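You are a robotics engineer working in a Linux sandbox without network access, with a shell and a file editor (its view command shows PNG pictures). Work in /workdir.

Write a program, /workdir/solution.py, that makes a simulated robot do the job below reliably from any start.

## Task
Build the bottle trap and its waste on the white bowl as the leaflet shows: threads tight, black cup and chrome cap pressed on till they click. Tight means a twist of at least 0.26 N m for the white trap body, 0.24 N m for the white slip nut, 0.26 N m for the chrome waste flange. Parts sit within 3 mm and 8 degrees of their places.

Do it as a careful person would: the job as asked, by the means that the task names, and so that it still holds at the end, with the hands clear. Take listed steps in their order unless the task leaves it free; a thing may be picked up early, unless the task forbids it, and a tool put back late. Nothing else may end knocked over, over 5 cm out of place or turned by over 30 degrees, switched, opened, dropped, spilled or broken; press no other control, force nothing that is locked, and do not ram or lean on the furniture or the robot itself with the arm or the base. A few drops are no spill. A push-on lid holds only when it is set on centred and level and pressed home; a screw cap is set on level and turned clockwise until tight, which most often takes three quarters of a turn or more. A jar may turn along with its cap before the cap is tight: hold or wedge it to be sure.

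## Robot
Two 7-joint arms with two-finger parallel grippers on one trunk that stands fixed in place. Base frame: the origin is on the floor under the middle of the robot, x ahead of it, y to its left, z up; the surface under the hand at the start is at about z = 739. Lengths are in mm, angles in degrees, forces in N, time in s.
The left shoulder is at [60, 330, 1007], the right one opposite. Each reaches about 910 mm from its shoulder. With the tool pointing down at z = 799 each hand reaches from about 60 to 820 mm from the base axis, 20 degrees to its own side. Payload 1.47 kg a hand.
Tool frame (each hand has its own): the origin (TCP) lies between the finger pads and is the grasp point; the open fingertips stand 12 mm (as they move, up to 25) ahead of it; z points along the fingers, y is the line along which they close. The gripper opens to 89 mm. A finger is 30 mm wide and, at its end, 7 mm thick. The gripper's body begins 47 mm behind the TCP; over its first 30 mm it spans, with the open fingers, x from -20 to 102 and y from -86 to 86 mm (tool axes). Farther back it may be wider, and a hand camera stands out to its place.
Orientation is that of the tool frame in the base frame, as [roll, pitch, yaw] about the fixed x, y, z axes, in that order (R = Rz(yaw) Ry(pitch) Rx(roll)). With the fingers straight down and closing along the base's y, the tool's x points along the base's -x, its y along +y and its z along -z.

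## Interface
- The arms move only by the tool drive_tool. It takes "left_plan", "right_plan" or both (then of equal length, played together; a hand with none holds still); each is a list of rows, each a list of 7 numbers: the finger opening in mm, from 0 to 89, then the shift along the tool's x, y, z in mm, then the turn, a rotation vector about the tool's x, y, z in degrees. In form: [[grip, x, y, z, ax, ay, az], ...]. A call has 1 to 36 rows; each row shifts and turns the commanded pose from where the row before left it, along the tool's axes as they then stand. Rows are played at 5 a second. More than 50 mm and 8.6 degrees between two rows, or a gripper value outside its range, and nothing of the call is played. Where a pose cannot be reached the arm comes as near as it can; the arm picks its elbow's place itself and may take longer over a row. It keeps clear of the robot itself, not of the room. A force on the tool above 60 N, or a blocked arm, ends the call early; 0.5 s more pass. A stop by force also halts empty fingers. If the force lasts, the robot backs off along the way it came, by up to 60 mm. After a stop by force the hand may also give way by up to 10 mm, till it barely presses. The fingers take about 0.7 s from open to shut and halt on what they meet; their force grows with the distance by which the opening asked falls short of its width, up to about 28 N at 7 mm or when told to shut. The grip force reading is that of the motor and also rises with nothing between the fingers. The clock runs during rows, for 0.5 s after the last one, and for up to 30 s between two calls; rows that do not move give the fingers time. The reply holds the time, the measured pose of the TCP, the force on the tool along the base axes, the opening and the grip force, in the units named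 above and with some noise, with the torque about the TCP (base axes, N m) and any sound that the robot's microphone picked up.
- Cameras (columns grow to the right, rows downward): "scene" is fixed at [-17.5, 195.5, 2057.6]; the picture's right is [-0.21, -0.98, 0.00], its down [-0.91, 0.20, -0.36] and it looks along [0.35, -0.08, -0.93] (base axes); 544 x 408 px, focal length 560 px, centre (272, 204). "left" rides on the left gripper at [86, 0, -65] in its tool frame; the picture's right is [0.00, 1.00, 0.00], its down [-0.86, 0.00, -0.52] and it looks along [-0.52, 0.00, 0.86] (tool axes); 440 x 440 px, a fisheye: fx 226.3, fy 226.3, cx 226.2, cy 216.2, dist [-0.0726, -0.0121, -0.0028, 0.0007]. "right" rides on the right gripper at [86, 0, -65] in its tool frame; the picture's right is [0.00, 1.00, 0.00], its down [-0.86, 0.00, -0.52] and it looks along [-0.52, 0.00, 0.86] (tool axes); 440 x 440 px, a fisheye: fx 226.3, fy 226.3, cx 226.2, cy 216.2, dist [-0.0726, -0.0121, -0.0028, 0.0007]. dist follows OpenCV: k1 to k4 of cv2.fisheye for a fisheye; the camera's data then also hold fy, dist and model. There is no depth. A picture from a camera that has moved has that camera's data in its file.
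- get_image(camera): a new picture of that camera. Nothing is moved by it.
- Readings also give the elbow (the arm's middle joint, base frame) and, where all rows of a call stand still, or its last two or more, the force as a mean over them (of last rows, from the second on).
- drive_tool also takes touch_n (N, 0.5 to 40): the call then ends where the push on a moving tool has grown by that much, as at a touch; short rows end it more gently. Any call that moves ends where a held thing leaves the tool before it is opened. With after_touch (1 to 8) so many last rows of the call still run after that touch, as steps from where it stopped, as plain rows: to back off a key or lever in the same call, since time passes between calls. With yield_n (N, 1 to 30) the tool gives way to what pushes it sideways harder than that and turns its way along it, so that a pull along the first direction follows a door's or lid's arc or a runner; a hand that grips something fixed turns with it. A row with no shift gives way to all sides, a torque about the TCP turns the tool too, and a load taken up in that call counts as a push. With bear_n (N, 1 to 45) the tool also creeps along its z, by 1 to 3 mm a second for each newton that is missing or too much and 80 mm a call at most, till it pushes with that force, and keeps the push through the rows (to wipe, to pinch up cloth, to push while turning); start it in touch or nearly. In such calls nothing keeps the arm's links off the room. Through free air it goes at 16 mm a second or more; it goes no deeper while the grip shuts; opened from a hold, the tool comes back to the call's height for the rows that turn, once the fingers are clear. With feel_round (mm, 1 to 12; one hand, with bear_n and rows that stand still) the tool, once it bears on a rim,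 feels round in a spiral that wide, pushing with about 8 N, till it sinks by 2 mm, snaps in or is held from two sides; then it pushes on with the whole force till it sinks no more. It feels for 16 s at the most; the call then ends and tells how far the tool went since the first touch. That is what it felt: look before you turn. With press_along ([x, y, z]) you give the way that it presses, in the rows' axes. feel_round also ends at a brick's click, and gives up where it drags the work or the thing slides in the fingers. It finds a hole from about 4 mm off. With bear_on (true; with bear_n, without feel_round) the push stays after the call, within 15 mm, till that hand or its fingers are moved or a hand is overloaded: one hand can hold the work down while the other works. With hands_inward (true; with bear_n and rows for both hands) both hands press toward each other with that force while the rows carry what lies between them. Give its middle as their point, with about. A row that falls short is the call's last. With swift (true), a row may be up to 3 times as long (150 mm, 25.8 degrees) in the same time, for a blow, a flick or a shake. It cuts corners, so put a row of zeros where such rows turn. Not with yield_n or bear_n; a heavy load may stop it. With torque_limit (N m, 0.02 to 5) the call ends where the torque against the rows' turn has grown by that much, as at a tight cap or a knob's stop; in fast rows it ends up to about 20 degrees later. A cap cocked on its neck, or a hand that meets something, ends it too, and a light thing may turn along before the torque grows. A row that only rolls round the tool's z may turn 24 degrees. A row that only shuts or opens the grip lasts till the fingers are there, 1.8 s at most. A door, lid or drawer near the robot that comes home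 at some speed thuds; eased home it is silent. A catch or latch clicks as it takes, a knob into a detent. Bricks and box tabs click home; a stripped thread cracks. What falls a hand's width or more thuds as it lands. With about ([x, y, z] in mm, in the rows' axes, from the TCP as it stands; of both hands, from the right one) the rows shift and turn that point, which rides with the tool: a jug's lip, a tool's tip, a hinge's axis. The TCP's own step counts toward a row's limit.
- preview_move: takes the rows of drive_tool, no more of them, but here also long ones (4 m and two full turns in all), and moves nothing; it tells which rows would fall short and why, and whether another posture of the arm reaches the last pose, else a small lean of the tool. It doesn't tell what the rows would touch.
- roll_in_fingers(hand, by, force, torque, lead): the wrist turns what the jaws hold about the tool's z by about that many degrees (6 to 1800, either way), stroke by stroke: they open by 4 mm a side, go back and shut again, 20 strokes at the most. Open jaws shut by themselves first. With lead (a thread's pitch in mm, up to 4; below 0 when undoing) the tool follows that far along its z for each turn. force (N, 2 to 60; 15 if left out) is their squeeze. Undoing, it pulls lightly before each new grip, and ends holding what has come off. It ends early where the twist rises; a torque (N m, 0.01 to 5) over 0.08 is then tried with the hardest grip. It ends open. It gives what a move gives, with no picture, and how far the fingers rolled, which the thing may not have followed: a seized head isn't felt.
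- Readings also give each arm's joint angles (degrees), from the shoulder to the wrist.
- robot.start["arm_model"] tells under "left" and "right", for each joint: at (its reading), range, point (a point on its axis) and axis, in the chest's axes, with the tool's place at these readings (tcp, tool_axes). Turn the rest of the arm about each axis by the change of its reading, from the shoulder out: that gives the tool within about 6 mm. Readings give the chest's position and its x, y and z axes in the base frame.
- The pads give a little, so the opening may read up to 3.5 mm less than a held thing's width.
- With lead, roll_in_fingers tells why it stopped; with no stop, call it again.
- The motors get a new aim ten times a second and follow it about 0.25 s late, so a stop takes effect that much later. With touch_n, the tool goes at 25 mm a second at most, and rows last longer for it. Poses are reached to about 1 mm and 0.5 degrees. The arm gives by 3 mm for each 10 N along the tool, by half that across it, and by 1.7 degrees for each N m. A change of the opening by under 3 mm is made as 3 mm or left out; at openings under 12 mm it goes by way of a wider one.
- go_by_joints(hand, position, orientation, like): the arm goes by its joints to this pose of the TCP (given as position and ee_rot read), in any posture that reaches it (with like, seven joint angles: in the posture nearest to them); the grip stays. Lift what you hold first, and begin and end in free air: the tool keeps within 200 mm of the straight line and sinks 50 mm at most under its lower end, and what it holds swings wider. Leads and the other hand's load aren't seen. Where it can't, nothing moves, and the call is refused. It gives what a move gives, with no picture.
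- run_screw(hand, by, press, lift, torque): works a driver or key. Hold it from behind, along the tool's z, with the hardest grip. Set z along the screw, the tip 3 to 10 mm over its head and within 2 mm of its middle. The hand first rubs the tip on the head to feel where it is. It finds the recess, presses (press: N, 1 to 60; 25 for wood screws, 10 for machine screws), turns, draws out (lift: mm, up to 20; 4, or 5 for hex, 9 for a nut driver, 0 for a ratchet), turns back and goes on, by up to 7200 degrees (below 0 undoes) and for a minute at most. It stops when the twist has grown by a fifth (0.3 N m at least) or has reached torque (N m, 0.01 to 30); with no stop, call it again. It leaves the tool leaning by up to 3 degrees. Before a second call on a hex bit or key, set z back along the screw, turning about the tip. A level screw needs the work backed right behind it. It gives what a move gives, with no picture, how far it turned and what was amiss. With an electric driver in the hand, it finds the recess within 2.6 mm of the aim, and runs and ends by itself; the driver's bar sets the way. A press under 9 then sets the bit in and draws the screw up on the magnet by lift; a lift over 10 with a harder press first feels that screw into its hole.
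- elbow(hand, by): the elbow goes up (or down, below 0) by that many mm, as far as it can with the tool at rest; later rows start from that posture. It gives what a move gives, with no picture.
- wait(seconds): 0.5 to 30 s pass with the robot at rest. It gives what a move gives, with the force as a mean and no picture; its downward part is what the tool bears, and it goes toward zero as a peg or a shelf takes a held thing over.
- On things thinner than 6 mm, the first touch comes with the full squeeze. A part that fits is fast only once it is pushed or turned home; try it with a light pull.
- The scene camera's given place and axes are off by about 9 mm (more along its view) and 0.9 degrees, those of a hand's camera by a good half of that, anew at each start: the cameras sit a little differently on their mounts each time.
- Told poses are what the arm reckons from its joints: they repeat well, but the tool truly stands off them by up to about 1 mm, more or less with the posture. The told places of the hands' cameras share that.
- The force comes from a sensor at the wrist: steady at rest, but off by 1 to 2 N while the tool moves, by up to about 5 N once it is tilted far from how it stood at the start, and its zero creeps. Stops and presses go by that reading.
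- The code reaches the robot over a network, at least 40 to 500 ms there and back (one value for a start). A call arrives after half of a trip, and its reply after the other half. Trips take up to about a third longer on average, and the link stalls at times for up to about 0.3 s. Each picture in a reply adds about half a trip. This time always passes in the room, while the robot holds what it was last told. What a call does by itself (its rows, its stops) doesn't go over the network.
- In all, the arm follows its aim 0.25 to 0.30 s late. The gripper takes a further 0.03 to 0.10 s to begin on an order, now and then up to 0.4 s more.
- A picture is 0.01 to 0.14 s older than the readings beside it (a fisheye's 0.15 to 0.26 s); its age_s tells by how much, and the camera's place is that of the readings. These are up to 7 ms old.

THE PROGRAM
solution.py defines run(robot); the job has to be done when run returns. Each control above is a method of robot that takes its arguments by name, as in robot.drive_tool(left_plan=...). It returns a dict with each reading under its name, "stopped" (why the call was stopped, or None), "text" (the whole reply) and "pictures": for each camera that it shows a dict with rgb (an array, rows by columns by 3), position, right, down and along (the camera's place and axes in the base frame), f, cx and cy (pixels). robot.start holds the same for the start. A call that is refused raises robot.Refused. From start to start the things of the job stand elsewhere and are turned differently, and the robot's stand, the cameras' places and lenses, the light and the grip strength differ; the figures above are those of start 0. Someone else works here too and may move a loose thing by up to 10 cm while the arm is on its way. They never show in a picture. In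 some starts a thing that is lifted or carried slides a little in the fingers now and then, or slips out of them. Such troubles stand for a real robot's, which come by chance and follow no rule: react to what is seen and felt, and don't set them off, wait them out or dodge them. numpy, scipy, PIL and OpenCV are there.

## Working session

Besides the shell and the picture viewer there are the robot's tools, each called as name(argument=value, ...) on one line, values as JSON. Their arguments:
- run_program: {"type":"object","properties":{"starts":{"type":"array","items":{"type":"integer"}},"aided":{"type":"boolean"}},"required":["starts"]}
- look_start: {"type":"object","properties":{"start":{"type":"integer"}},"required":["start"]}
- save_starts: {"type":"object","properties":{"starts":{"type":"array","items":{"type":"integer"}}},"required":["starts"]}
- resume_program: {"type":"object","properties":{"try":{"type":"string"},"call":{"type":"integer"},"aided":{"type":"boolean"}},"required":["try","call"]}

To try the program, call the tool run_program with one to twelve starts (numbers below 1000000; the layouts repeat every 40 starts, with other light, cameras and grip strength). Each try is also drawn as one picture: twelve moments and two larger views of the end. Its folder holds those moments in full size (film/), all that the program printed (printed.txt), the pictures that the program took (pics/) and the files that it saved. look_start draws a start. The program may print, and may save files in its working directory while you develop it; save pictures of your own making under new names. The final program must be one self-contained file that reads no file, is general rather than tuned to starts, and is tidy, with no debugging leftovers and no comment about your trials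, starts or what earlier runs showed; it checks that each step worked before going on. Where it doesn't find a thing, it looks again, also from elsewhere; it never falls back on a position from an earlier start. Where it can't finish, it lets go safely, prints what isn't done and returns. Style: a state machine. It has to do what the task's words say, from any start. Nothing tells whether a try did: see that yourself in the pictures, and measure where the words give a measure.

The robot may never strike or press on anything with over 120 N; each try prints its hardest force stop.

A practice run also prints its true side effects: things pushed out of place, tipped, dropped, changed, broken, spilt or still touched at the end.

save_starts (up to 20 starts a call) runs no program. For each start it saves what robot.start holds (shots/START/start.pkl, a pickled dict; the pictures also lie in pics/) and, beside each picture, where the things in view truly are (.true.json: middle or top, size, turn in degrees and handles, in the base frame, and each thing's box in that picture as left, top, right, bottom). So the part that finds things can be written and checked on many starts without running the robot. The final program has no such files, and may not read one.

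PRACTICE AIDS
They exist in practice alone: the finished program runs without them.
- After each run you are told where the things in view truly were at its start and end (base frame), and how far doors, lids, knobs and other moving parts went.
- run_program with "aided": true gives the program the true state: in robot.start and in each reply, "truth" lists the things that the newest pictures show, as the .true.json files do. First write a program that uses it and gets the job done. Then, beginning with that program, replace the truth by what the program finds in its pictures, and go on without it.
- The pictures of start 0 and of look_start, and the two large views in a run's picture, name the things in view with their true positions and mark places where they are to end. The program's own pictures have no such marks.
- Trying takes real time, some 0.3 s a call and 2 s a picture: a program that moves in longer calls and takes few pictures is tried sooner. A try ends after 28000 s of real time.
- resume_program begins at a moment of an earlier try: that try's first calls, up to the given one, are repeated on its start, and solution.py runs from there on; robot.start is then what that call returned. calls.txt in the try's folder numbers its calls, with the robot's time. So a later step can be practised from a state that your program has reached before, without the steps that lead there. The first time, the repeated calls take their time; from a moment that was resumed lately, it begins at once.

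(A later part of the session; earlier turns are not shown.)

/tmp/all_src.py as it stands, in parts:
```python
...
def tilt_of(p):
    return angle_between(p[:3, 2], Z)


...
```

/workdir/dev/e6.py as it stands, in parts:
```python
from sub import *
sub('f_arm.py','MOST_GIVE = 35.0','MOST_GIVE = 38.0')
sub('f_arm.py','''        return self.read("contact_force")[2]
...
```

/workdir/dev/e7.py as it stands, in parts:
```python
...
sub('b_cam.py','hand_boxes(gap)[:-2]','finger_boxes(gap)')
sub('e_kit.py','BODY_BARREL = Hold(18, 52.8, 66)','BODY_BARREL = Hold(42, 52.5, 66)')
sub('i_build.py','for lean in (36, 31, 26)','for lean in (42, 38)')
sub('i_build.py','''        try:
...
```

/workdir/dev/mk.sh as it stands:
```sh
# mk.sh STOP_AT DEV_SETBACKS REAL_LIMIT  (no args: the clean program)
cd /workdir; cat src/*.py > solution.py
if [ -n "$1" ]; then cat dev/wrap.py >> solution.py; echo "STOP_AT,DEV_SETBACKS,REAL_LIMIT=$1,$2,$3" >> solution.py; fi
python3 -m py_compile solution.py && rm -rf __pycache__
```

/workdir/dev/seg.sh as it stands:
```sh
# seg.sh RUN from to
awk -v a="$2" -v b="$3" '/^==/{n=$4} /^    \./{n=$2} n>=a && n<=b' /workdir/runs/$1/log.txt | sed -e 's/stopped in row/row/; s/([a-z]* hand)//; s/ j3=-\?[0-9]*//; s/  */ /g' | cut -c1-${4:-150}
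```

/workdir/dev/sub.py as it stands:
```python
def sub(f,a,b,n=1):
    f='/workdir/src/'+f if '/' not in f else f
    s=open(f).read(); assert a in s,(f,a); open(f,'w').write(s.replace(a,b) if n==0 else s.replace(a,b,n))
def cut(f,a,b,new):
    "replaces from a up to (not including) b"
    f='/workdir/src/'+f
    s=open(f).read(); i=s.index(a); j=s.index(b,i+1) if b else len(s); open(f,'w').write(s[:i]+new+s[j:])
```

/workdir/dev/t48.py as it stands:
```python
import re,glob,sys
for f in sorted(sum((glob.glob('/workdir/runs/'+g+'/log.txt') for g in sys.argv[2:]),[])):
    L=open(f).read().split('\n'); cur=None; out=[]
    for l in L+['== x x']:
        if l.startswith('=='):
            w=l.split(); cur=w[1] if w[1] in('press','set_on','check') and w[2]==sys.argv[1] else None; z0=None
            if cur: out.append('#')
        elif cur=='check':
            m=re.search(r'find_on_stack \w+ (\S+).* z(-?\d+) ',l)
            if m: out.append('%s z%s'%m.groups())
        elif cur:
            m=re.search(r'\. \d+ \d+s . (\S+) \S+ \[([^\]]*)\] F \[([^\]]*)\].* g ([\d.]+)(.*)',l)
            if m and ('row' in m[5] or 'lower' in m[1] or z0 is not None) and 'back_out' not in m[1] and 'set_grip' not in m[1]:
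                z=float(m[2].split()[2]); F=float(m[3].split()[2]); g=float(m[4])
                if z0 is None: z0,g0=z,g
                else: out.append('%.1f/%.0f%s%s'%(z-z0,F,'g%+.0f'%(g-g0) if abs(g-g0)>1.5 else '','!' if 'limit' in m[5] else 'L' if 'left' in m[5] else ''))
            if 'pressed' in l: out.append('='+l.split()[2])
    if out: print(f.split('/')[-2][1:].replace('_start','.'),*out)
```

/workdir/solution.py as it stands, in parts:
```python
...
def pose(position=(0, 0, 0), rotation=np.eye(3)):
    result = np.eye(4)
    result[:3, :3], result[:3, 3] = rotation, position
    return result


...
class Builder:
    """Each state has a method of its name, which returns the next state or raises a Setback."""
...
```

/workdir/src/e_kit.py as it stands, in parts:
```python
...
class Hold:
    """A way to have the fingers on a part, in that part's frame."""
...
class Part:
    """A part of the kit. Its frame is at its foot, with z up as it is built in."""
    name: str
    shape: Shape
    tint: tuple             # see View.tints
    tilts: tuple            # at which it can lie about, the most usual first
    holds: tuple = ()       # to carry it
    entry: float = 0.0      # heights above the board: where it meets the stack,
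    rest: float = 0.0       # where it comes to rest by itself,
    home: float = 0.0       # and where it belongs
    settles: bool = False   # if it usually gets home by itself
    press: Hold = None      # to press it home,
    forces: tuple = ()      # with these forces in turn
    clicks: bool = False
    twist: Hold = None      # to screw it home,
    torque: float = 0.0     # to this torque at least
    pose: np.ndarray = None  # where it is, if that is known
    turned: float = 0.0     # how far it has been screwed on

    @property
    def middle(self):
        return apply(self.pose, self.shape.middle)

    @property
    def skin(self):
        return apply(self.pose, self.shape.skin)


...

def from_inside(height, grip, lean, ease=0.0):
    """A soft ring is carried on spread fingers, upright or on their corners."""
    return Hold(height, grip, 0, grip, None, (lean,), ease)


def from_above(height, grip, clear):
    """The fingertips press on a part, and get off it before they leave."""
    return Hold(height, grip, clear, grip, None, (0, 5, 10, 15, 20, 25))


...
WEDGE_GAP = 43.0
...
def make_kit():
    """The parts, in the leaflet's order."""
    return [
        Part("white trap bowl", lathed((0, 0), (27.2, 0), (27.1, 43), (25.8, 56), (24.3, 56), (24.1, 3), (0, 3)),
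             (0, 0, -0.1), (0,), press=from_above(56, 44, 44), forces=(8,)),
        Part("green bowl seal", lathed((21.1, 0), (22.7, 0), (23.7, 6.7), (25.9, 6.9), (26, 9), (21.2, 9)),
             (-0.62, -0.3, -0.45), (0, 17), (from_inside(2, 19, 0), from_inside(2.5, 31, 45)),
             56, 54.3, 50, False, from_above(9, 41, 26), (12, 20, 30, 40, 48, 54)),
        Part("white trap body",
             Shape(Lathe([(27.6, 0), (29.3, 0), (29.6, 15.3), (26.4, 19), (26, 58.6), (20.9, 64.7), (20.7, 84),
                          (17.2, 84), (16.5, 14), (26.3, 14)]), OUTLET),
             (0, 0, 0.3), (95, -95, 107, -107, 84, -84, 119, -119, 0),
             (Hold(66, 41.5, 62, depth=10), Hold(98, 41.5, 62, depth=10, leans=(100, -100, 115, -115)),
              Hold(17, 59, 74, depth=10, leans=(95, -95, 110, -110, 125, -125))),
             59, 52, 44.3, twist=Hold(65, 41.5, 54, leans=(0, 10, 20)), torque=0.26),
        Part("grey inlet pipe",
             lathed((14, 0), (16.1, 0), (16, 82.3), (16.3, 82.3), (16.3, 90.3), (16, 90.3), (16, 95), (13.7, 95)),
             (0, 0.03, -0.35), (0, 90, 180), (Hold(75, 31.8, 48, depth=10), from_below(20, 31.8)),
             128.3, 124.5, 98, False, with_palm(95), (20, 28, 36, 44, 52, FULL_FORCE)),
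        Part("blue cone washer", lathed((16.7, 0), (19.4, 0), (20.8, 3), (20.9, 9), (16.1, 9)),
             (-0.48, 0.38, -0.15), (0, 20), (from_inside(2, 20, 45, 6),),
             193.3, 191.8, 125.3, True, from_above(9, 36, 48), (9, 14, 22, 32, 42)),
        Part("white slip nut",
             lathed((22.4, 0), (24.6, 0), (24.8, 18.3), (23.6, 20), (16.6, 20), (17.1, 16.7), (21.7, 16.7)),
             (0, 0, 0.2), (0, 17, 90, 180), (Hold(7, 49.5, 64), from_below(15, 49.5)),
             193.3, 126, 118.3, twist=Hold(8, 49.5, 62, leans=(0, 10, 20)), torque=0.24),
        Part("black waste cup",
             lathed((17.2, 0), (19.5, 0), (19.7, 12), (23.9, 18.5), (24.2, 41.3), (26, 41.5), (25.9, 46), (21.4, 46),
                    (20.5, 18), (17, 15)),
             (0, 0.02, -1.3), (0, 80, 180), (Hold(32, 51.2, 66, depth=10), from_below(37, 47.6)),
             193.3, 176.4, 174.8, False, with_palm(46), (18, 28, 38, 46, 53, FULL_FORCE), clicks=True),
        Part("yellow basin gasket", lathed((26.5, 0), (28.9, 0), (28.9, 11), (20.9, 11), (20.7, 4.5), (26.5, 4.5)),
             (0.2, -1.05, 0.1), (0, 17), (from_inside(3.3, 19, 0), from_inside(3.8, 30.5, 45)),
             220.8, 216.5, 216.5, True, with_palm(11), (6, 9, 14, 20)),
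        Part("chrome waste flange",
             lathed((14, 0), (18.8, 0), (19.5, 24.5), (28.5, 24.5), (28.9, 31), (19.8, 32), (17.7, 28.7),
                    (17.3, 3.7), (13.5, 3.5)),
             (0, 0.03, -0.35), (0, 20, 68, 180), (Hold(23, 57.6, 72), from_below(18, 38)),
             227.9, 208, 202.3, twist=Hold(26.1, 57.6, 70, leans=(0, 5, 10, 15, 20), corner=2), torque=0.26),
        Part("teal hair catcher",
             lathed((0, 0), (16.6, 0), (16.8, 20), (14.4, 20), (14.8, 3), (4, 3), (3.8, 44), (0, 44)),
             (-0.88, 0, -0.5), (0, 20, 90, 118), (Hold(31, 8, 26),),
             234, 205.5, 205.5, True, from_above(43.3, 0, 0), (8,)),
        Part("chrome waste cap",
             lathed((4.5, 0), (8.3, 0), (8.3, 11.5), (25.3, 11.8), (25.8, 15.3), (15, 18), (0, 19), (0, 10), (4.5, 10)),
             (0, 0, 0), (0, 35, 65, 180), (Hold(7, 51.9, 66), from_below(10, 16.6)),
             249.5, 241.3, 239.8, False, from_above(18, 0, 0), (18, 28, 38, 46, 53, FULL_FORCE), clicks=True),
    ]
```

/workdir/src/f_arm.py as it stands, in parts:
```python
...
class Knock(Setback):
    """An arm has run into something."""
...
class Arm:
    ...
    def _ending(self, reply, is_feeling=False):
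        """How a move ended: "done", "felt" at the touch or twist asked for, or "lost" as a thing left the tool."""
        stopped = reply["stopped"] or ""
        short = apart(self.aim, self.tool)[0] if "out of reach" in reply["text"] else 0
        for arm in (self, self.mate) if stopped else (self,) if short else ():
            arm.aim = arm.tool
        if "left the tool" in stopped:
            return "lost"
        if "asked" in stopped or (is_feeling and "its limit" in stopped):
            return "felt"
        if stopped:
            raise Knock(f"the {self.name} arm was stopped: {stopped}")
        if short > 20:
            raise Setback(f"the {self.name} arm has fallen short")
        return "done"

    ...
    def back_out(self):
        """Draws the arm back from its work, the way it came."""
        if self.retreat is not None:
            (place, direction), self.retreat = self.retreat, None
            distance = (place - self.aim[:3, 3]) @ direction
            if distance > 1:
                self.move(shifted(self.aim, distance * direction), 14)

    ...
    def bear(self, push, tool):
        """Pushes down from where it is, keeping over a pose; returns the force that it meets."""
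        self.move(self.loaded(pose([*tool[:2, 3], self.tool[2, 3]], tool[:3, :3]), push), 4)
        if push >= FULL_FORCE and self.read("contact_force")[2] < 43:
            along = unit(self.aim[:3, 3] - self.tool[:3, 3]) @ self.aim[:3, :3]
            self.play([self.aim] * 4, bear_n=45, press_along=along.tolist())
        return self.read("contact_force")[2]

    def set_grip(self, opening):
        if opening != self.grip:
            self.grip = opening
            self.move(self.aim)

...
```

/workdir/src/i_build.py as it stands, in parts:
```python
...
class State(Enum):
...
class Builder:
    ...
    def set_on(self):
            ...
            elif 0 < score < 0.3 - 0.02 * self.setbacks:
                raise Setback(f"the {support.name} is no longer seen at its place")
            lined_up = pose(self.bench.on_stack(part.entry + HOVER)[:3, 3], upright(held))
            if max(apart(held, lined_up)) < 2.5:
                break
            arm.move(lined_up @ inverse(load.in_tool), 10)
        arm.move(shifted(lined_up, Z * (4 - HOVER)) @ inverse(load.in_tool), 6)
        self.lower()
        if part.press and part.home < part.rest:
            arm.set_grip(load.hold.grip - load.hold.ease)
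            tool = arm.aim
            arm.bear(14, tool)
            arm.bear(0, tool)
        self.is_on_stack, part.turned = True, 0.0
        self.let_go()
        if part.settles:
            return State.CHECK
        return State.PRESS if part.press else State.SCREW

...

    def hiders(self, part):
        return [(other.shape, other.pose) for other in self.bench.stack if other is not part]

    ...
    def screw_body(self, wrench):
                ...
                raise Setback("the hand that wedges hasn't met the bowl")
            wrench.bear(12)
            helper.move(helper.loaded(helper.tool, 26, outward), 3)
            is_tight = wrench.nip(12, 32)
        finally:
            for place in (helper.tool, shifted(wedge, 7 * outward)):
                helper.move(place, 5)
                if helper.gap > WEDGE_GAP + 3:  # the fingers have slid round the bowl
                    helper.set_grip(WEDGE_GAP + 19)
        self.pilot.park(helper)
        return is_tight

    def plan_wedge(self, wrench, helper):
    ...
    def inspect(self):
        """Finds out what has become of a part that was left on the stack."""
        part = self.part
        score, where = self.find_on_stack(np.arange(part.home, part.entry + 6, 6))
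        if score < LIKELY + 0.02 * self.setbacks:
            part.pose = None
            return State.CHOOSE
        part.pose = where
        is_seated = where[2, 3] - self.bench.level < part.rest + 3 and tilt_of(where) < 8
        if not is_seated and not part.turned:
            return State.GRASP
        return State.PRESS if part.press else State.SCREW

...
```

```bash
cd /workdir/dev; sh seg.sh 046_start1075 130 170 | head -50; python3 t48.py seal '044_*' '040_*' | head -30
```

```text
== calibrate seal 130 232s real 0
== set_on seal 130 232s real 0
 . 131 235s l go<approach 3 [560.5 120.2 899.8] F [-0.4 0.3 0. ] Tz 0.00 g 18.4 
 . 132 237s l go<approach J [685.6 30.3 884.5] F [-0.1 0.2 0.1] Tz 0.01 g 18.4 dq0
 . 133 238s l go<approach 3 [685.4 30.6 844.5] F [0. 0.4 0.5] Tz 0.00 g 18.4 
 fit see_load seal 0.82 moved [-0.1 -0.1 0. ] true [685.0, 30.0, 822.0] z72 yaw-113 t0 err [0.8 0.1 0.9] t0.8 yaw-45
 fit see_load seal 0.84 moved [ 0.1 -0.3 0.5] true [685.0, 30.0, 822.0] z72 yaw-113 t0 err [ 1. -0.2 1.3] t0.6 yaw-45
 fit see_load seal 0.84 moved [ 0.1 -0.3 0.5] true [685.0, 30.0, 822.0] z72 yaw-113 t0 err [ 1. -0.2 1.3] t0.6 yaw-45
 support 0.74 [-0.5 -0.5 -0. ] true [684.0, 30.0, 773.0] z-1 yaw-85 t0 err [ 0.8 -0.1 0.9] t0.0 yaw0
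 . 136 241s l set_on<EXPERIMENT 3 [684.2 30.5 832.7] F [0. 0.2 0.4] Tz 0.01 g 18.4 
 . 137 243s l lower<set_on 4 [684.4 30.2 826.5] F [-0.3 0.4 0.9] Tz 0.00 g 18.4 row 4 : TOUCH
 . 138 245s l bear<set_on 3 [684.3 30.2 826.2] F [-0.7 0.2 12.2] Tz 0.01 g 18.4 
 . 139 246s l bear<set_on 3 [684.3 30.3 826.4] F [0. 0.2 1.4] Tz -0.01 g 18.8 
TRUTH 0 [([684.0, 30.0, 804.0], 0), ([684.0, 30.0, 773.0], 0)] 0.0
 . 140 248s l bear<let_go 5 [684.3 30.1 826. ] F [-0.9 0.6 19.2] Tz 0.02 g 18.4 
TRUTH 22 [([684.0, 30.0, 804.0], 0), ([684.0, 30.0, 773.0], 0)] 0.1
 . 141 250s l bear<let_go 2 [683.7 29.9 823.6] F [-0.6 -0.1 23.6] Tz 0.02 g 18.4 
TRUTH 30 [([684.0, 30.0, 802.0], 1), ([684.0, 30.0, 773.0], 0)] 0.0
 . 142 251s l bear<let_go 3 [683.6 29.3 821.3] F [ 0. -0.6 31.7] Tz 0.01 g 18.4 
TRUTH 40 [([684.0, 30.0, 799.0], 0), ([684.0, 30.0, 773.0], 0)] 0.1
 . 143 254s l bear<let_go 2 [683.8 29.3 821.1] F [-1.9 1.1 4. ] Tz 0.02 g 18.4 row 2 : the arm was blocked (hand on something outside)
RESULT done built 0 t=254 real=41 set_on(seal)@143: the left arm was stopped: row 2 : the arm was blocked (hand on something outside); the commanded p
40.1007 # -1.1/10 -1.1/1 # -0.6/9 -4.4/10 -4.9/17 -5.5/26g+2 -3.8/1g-2L -3.9/3 =-0.9 # 0.79 z49
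40.1010 # -4.8/7 -4.5/1 # -0.4/9 -0.6/17 -0.1/2L 0.3/2 =-0.0 # 0.90 z50
40.1011 # -0.3/11 -0.3/-0 # -0.3/9 -2.6/15 -2.8/16 -5.6/23g+2 -5.9/35g+2 -4.9/2L -4.8/2 =-0.4 # 0.87 z50
40.1012 # -1.2/10 -1.4/0 # -0.4/10 -2.4/14 -3.7/16 -4.2/26g+2 -3.5/2 =-0.2 # 0.90 z49
40.1014 # -0.1/11 0.0/0 # -0.7/10 -3.8/13 -5.1/24g+2 -4.7/2 =-0.0 # 0.92 z50
40.1016 # -4.1/6 -3.8/0 # -0.5/9 -0.6/17 -0.1/1L -0.1/1 =-0.1 # 0.90 z49
40.1017 # -3.8/3 -3.9/-1 # -2.4/7 -2.9/10 -4.5/15 -4.0/2L -3.6/3 =-0.6 # 0.92 z49
40.1019 # -2.5/9 -2.4/2 # -0.4/11 -2.9/14 -3.4/27g+2 -2.4/3 =-0.4 # 0.82 z49
40.1034 # -3.6/7 -3.5/1 # -0.4/10 -0.7/18 -0.2/3L 0.1/3 =-0.1 # 0.85 z49
40.1036 # -2.2/10 -2.0/1 # -0.9/9 -2.0/16 -3.3/25 -2.1/3L -1.8/3 =-0.6 # 0.91 z49
40.1037 # -4.5/7 -4.6/1 # -0.3/10 -0.5/16 0.1/3 =-0.3 # 0.88 z49
40.1039 # -3.6/8 -3.6/1 # -0.8/9 -1.7/17 -1.2/2 =0.0 # 0.83 z50
44.1020 # -2.2/9 -2.1/1 # -0.3/10 -3.7/12 -4.4/26g+2 -2.3/2L -2.3/5 =-1.7 # 0.86 z49
44.1021 # -4.1/6 -4.1/2 # -0.2/11 -0.5/17 0.0/2 =-0.2 # 0.90 z49
44.1023 # -5.0/6 -4.7/2 # -0.3/10 -0.4/17 0.1/2 =0.0 # 0.90 z50
44.1025 # -4.0/7 -3.7/1 # -0.5/9 -0.7/17g+2 0.0/1 =0.0 # 0.89 z49
44.1026 # -0.6/12 -0.5/0 # -1.0/8 -4.1/13 -4.6/25g+2 -3.9/2L -3.7/2 =-0.2 # 0.86 z49
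44.1027 # -4.4/6 -4.3/1 # -0.4/10 -0.6/16 -0.2/2 =0.1 # 0.84 z50
44.1029 # -1.4/11 -1.2/1 # -5.6/2 -6.1/3L -5.8/12g-5 -6.6/21g-3 -6.3/2L -6.2/1 =-2.9
44.1038 # -2.5/9 -2.4/-0 # -1.4/7 -3.6/13 -4.1/26g+2 -3.0/2 =-0.4 # 0.83 z49
44.1049 # -3.5/7 -3.5/0 # -0.4/9 -0.6/18 0.2/1L -0.1/2 =-0.1 # 0.84 z50
44.1057 # -4.7/4 -4.7/0 # -0.4/10 -0.7/17 0.1/2 =-0.5 # 0.87 z50
44.1059 # -1.1/11 -1.2/0 # -1.3/8 -3.1/15 -3.6/25g+2 -2.9/2 =-0.2 # 0.86 z50
44.1075 # -0.3/12 -0.1/1 # -7.4/4 -7.4/2L -7.8/14 -7.4/21g-2 -7.2/5g-3 =-2.2 # 0.20 z79
```

```bash
cd /workdir/dev; grep -n "==\|SCREW" ../runs/044_start1021/log.txt | head -30; tail -1 ../runs/044_start1021/log.txt; for r in ../runs/044_*; do echo $r $(tail -1 $r/log.txt | cut -c1-400); done
```

```text
1:== calibrate seal 0 0s real 0
49:== survey seal 74 112s real 131
75:== choose seal 113 169s real 296
76:== locate seal 113 169s real 296
83:== grasp seal 121 205s real 327
96:== recover seal 131 219s real 342
97:== set_down seal 131 219s real 342
103:== choose seal 136 230s real 355
104:== locate seal 136 230s real 355
111:== recover seal 142 238s real 363
112:== choose seal 142 238s real 363
113:== locate seal 142 238s real 363
118:== grasp seal 148 246s real 371
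131:== set_on seal 158 259s real 384
145:== press seal 169 273s real 406
156:== check seal 179 288s real 439
160:== choose seal 185 295s real 446
161:== locate body 185 295s real 446
168:== grasp body 193 307s real 460
178:== recover body 203 322s real 478
179:== choose body 203 322s real 478
180:== survey body 203 322s real 478
205:== choose body 242 374s real 544
206:== locate body 242 374s real 544
212:== grasp body 249 404s real 569
224:== set_on body 258 418s real 588
238:== screw body 269 437s real 613
307:SCREW: there is no clear way for the right arm
308:== recover body 328 565s real 977
310:== inspect body 329 566s real 978
RESULT END built 10 t=1300 real=2601 grasp(seal)@131: the green bowl seal isn't seen in the fingers | locate(seal)@142: the green bowl seal has moved | grasp(body)@203: the white trap body has slipped out | screw(body)@328: there is no clear way for the right arm
../runs/044_start1020 RESULT END built 10 t=1197 real=2615 grasp(gasket)@529: the yellow basin gasket has moved | locate(gasket)@535: the yellow basin gasket has moved
../runs/044_start1021 RESULT END built 10 t=1300 real=2601 grasp(seal)@131: the green bowl seal isn't seen in the fingers | locate(seal)@142: the green bowl seal has moved | grasp(body)@203: the white trap body has slipped out | screw(body)@328: there is no clear way for the right arm
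../runs/044_start1023 RESULT END built 10 t=1346 real=2811 grasp(washer)@343: the blue cone washer has moved | locate(washer)@349: the blue cone washer has moved
../runs/044_start1025 RESULT END built 10 t=1182 real=2549
../runs/044_start1026 RESULT END built 10 t=1420 real=2902
../runs/044_start1027 RESULT END built 10 t=1192 real=2638
../runs/044_start1029 RESULT setbacks built 0 t=1205 real=1598 grasp(seal)@131: the green bowl seal isn't seen in the fingers | locate(seal)@144: the green bowl seal has gone | press(seal)@265: the green bowl seal stands -2.9 mm off its place | survey(seal)@352: the green bowl seal isn't to be seen | survey(seal)@439: the green bowl seal isn't to be seen | survey(seal)@526: the green bowl seal isn't to be seen | survey
../runs/044_start1038 RESULT END built 10 t=1198 real=2516
../runs/044_start1049 RESULT END built 10 t=1256 real=2619 calibrate(seal)@57: the bowl isn't to be seen
../runs/044_start1057 RESULT END built 10 t=1235 real=2817
../runs/044_start1059 RESULT END built 10 t=1166 real=2451 locate(cup)@464: the black waste cup has moved
../runs/044_start1075 RESULT setbacks built 0 t=1388 real=2256 check(seal)@159: the green bowl seal isn't seen at its place | survey(seal)@246: the green bowl seal isn't to be seen | survey(seal)@334: the green bowl seal isn't to be seen | survey(seal)@422: the green bowl seal isn't to be seen | survey(seal)@510: the green bowl seal isn't to be seen | grasp(seal)@607: there is no way to take the green bowl seal | grasp
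```

```bash
cd /workdir/runs; for r in 03[6-9]_* 040_* 044_*; do awk -v r=$r '/^== grasp seal/{f=1} f&&/^   load/{print r,$2,$4,$5; f=0}' $r/log.txt; done | awk '{print $3}' | sort | uniq -c;  for r in 03[6-9]_* 040_* 044_*; do awk -v r=$r '/^== grasp seal/{f=1} f&&/^   load/{print r,$2,$4,$5; f=0}' $r/log.txt; done | grep " 45 "
```

```text
     45 0
      4 45
039_start1017 right 45 State.SET_ON
039_start1031 left 45 State.SET_ON
040_start1017 right 45 State.SET_ON
044_start1057 right 45 State.SET_ON
```

```bash
cd /workdir/dev; sh seg.sh 044_start1021 308 332 170
```

```text
 . 308 532s l set_grip<release 1 [445.7 71.6 889.2] F [-0.2 -0.3 0.4] Tz -0.01 g 54.5 
 . 309 534s l roll<go_round 5 [445.9 72.5 889.1] F [ 0.1 -0.4 0.5] Tz 0.00 g 54.5 
 . 310 535s l set_grip<change_hold 1 [445.8 72.2 889.1] F [ 0.2 -0.2 0.3] Tz 0.00 g 66.4 
 . 311 536s l reach_in<descend 5 [445.8 71.7 865.3] F [ 0.1 -0.6 0.4] Tz 0.00 g 66.4 
 twist 0.00 turned 1167
 . 312 538s l set_grip<bear 1 [445.7 71.7 865.1] F [ 0.2 -0.4 0.5] Tz 0.00 g 51.9 
 . 313 539s r set_grip<go 1 [ 359.7 -439.4 1086.4] F [-0.8 -0.1 0.8] Tz -0.01 g 43.2 
 . 314 542s r go<approach J [332.4 0.7 902.3] F [-0.6 -0.1 1.1] Tz -0.02 g 43.2 dq2
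 . 315 544s r go<approach 7 [377.8 55.1 831. ] F [-0.2 -0.1 0.7] Tz 0.01 g 43.2 
 . 316 547s r reach_in<screw_body 9 [399.3 60.7 793.9] F [-0.2 0.5 0.7] Tz -0.05 g 43.2 
 . 317 549s r screw_body<screw 7 [407.8 62.8 792.9] F [-0.9 0.1 0.2] Tz -0.05 g 43.5 row 7 : TOUCH
 . 318 550s l bear<screw_body 2 [446.5 72.2 865.2] F [ 1.7 -0.1 10.2] Tz -0.01 g 51.9 
 . 319 552s r screw_body<screw 6 [408.9 63.3 794.2] F [-18.5 -4.9 0.4] Tz 0.02 g 44.4 
 . 320 552s l turn<nip 1 [446.8 72.5 865.2] F [ 1.8 -0.6 10.3] Tz 0.43 g 51.9 
 twist 0.43 turned 1170
 . 321 554s l turn<nip 1 [446.7 72.8 865.2] F [ 2.1 -0.8 10.3] Tz 0.39 g 51.9 
 twist 0.39 turned 1172
 . 322 556s r screw_body<screw 3 [408.3 63.7 795.3] F [-1. -0.7 0.9] Tz 0.00 g 44.4 row 3 : the held thing left the tool
 . 323 558s r screw_body<screw 1 [409. 64. 793.7] F [-0.4 -0.5 0.1] Tz 0.02 g 46.4 
 . 324 559s r set_grip<screw_body 1 [409.8 63.7 793.9] F [-0.5 -0.1 0.3] Tz -0.01 g 61.5 
 . 325 560s r screw_body<screw 2 [399.4 60.9 793.4] F [0. 0.1 0.6] Tz -0.02 g 61.5 
 . 326 561s r back_out<go 4 [373.4 54. 828. ] F [-0.1 -0.1 0.2] Tz -0.01 g 61.5 
 . 327 564s l bear<release 1 [446. 72.5 865.3] F [ 1.1 -0.2 0.7] Tz -0.02 g 51.9 
 . 328 565s l set_grip<release 1 [446.2 71.4 865.2] F [ 0. -0.2 0.5] Tz 0.00 g 66.4 
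SCREW: there is no clear way for the right arm
== recover body 328 565s real 977
 . 329 566s l back_out<recover 6 [445.8 71.8 944.5] F [ 0. -0.4 0.5] Tz 0.00 g 66.4 
== inspect body 329 566s real 978
 . 330 568s r go<park 4 [329.2 -0.5 899. ] F [-0.3 -0.2 0.5] Tz 0.00 g 61.5 
 . 331 571s r go<park J [ 466.7 -289.2 1003. ] F [-0.5 0.2 0.7] Tz 0.02 g 61.5 dq0
 . 332 573s r go<park J [ 360.4 -438.8 1085.9] F [0.5 0. 0. ] Tz 0.00 g 61.5 dq1
```

```bash
cd /workdir/dev; cat > ed.py <<'EOF'
from sub import *
sub('e_kit.py','''    settles: bool = False   # if it usually gets home by itself
''','''    push: float = 0.0       # the most force with which the carrying fingers push it on
    settles: bool = False   # if that usually gets it home
''')
sub('e_kit.py','''56, 54.3, 50, False, from_above(9, 41, 26), (12, 20, 30, 40, 48, 54)),''','''56, 54.3, 50, 38, True, from_inside(2, 19, 0, 5, 10), (14, 22, 30, 38, 44)),''')
sub('e_kit.py','''def from_inside(height, grip, lean, ease=0.0):
    """A soft ring is carried on spread fingers, upright or on their corners."""
    return Hold(height, grip, 0, grip, None, (lean,), ease)''','''def from_inside(height, grip, *leans, ease=0.0):
    """A soft ring sits on spread fingers, upright or on their corners."""
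    return Hold(height, grip, 0, grip, None, leans, ease)''')
sub('e_kit.py','from_inside(2, 20, 45, 6)','from_inside(2, 20, 45, ease=6)')
sub('e_kit.py','128.3, 124.5, 98, False','128.3, 124.5, 98, 14, False')
sub('e_kit.py','191.8, 125.3, True','191.8, 125.3, 14, True')
sub('e_kit.py','176.4, 174.8, False','176.4, 174.8, 14, False')
sub('e_kit.py','216.5, 216.5, True','216.5, 216.5, 0, True')
sub('e_kit.py','205.5, 205.5, True','205.5, 205.5, 0, True')
sub('e_kit.py','241.3, 239.8, False','241.3, 239.8, 14, False')
cut('i_build.py','''        if part.press and part.home < part.rest:''','''        self.is_on_stack, part.turned = True, 0.0''','''        if part.push:
            self.push_on()
''')
sub('i_build.py','''    def hiders(self, part):''','''    def push_on(self):
        """Pushes the load down with the fingers that carry it, harder and harder till it is home."""
        arm, part, load = self.arm, self.part, self.arm.load
        arm.set_grip(load.hold.grip - load.hold.ease)
        tool, is_home = arm.aim, False
        for force in np.arange(14, part.push + 1, 8):
            arm.bear(force, tool)
            was_home, is_home = is_home, (arm.tool @ load.in_tool)[2, 3] < self.bench.level + part.home + 1.2
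            if was_home and is_home:
                break
        arm.bear(0, tool)

    def hiders(self, part):''')
sub('i_build.py','''        is_seated = where[2, 3] - self.bench.level < part.rest + 3 and tilt_of(where) < 8
''','''        height = where[2, 3] - self.bench.level
        if part.settles and height < part.home + 1.5 and tilt_of(where) < 4:
            return State.CHECK
        is_seated = height < part.rest + 3 and tilt_of(where) < 8
''')
sub('i_build.py','''                    helper.set_grip(WEDGE_GAP + 19)
''','''                    helper.set_grip(WEDGE_GAP + 19)
            helper.back_out()
            helper.set_grip(WEDGE_GAP)
''')
sub('f_arm.py','''            raise Knock(f"the {self.name} arm was stopped: {stopped}")''','''            raise (Knock if "its limit" in stopped else Setback)(f"the {self.name} arm was stopped: {stopped}")''')
EOF
python3 ed.py; sh mk.sh 3 8 6500; grep -n "^== " ../runs/044_start1075/log.txt | head -8; grep -n "^== " ../runs/044_start1029/log.txt | sed -n 10,22p;  grep -n "^== " ../runs/038_start1003/log.txt | head -8
```

```text
1:== calibrate seal 0 0s real 0
49:== survey seal 74 132s real 139
75:== choose seal 113 184s real 303
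76:== locate seal 113 184s real 303
82:== grasp seal 120 217s real 333
95:== set_on seal 130 232s real 348
109:== press seal 141 249s real 372
122:== check seal 153 268s real 411
113:== recover seal 144 239s real 336
114:== choose seal 144 239s real 336
115:== survey seal 144 239s real 336
154:== choose seal 224 346s real 475
155:== locate seal 224 346s real 475
161:== grasp seal 231 385s real 506
174:== set_on seal 241 396s real 519
188:== press seal 252 409s real 540
203:== recover seal 265 428s real 576
204:== inspect seal 265 428s real 576
209:== choose seal 271 434s real 587
210:== survey seal 271 434s real 587
251:== recover seal 352 549s real 762
1:== calibrate seal 0 0s real 0
50:== survey seal 75 147s real 126
76:== choose seal 114 211s real 301
77:== locate seal 114 211s real 301
83:== grasp seal 121 248s real 334
96:== set_on seal 131 264s real 353
110:== press seal 142 284s real 385
124:== recover seal 154 304s real 435
```

```bash
cd /workdir/runs; for s in 1075 1029 1003 1043 1011 1014 1026 1007 1012 1059 1020 1036; do r=$(ls -d 0[34]*_start$s | head -1); echo $s $(grep -m1 "mount" $r/log.txt | grep -o "true \[[^]]*\]"); done; cat 044_start1020/calls.txt | head -3
```

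```text
1075 true [685.0, 30.0, 773.0]
1029 true [476.0, 75.0, 769.0]
1003 true [670.0, 65.0, 780.0]
1043 true [670.0, 65.0, 780.0]
1011 true [630.0, -53.0, 775.0]
1014 true [611.0, -11.0, 782.0]
1026 true [608.0, -48.0, 767.0]
1007 true [468.0, 0.0, 776.0]
1012 true [532.0, -26.0, 776.0]
1059 true [535.0, 31.0, 782.0]
1020 true [555.0, 53.0, 786.0]
1036 true [578.0, -1.0, 777.0]
1 3.7 s go_by_joints
2 7.4 s go_by_joints
3 9.2 s go_by_joints
```

```bash
cd /workdir/dev; sh mk.sh 2 4 2000; cat >> ../solution.py <<'EOF'
_mk=make_kit
_init=Builder.__init__
def _i(B,rec):
    _init(B,rec); B._rec=rec
Builder.__init__=_i
_sv=Builder.survey
def _s(B):
    x,y=B.bowl.pose[:2,3]; seal=B.bench.kit[1]
    near=lambda L:any(abs(x-a)+abs(y-b)<9 for a,b in L)
    if near([(630,-53),(611,-11),(608,-48),(535,31)]): seal.holds=seal.holds[1:]; print('VARIANT 45')
    if near([(468,0),(532,-26),(555,53),(578,-1)]): seal.push=0; print('VARIANT fallback')
    return _sv(B)
Builder.survey=_s
EOF
python3 -m py_compile ../solution.py
```

```text
(no output)
```

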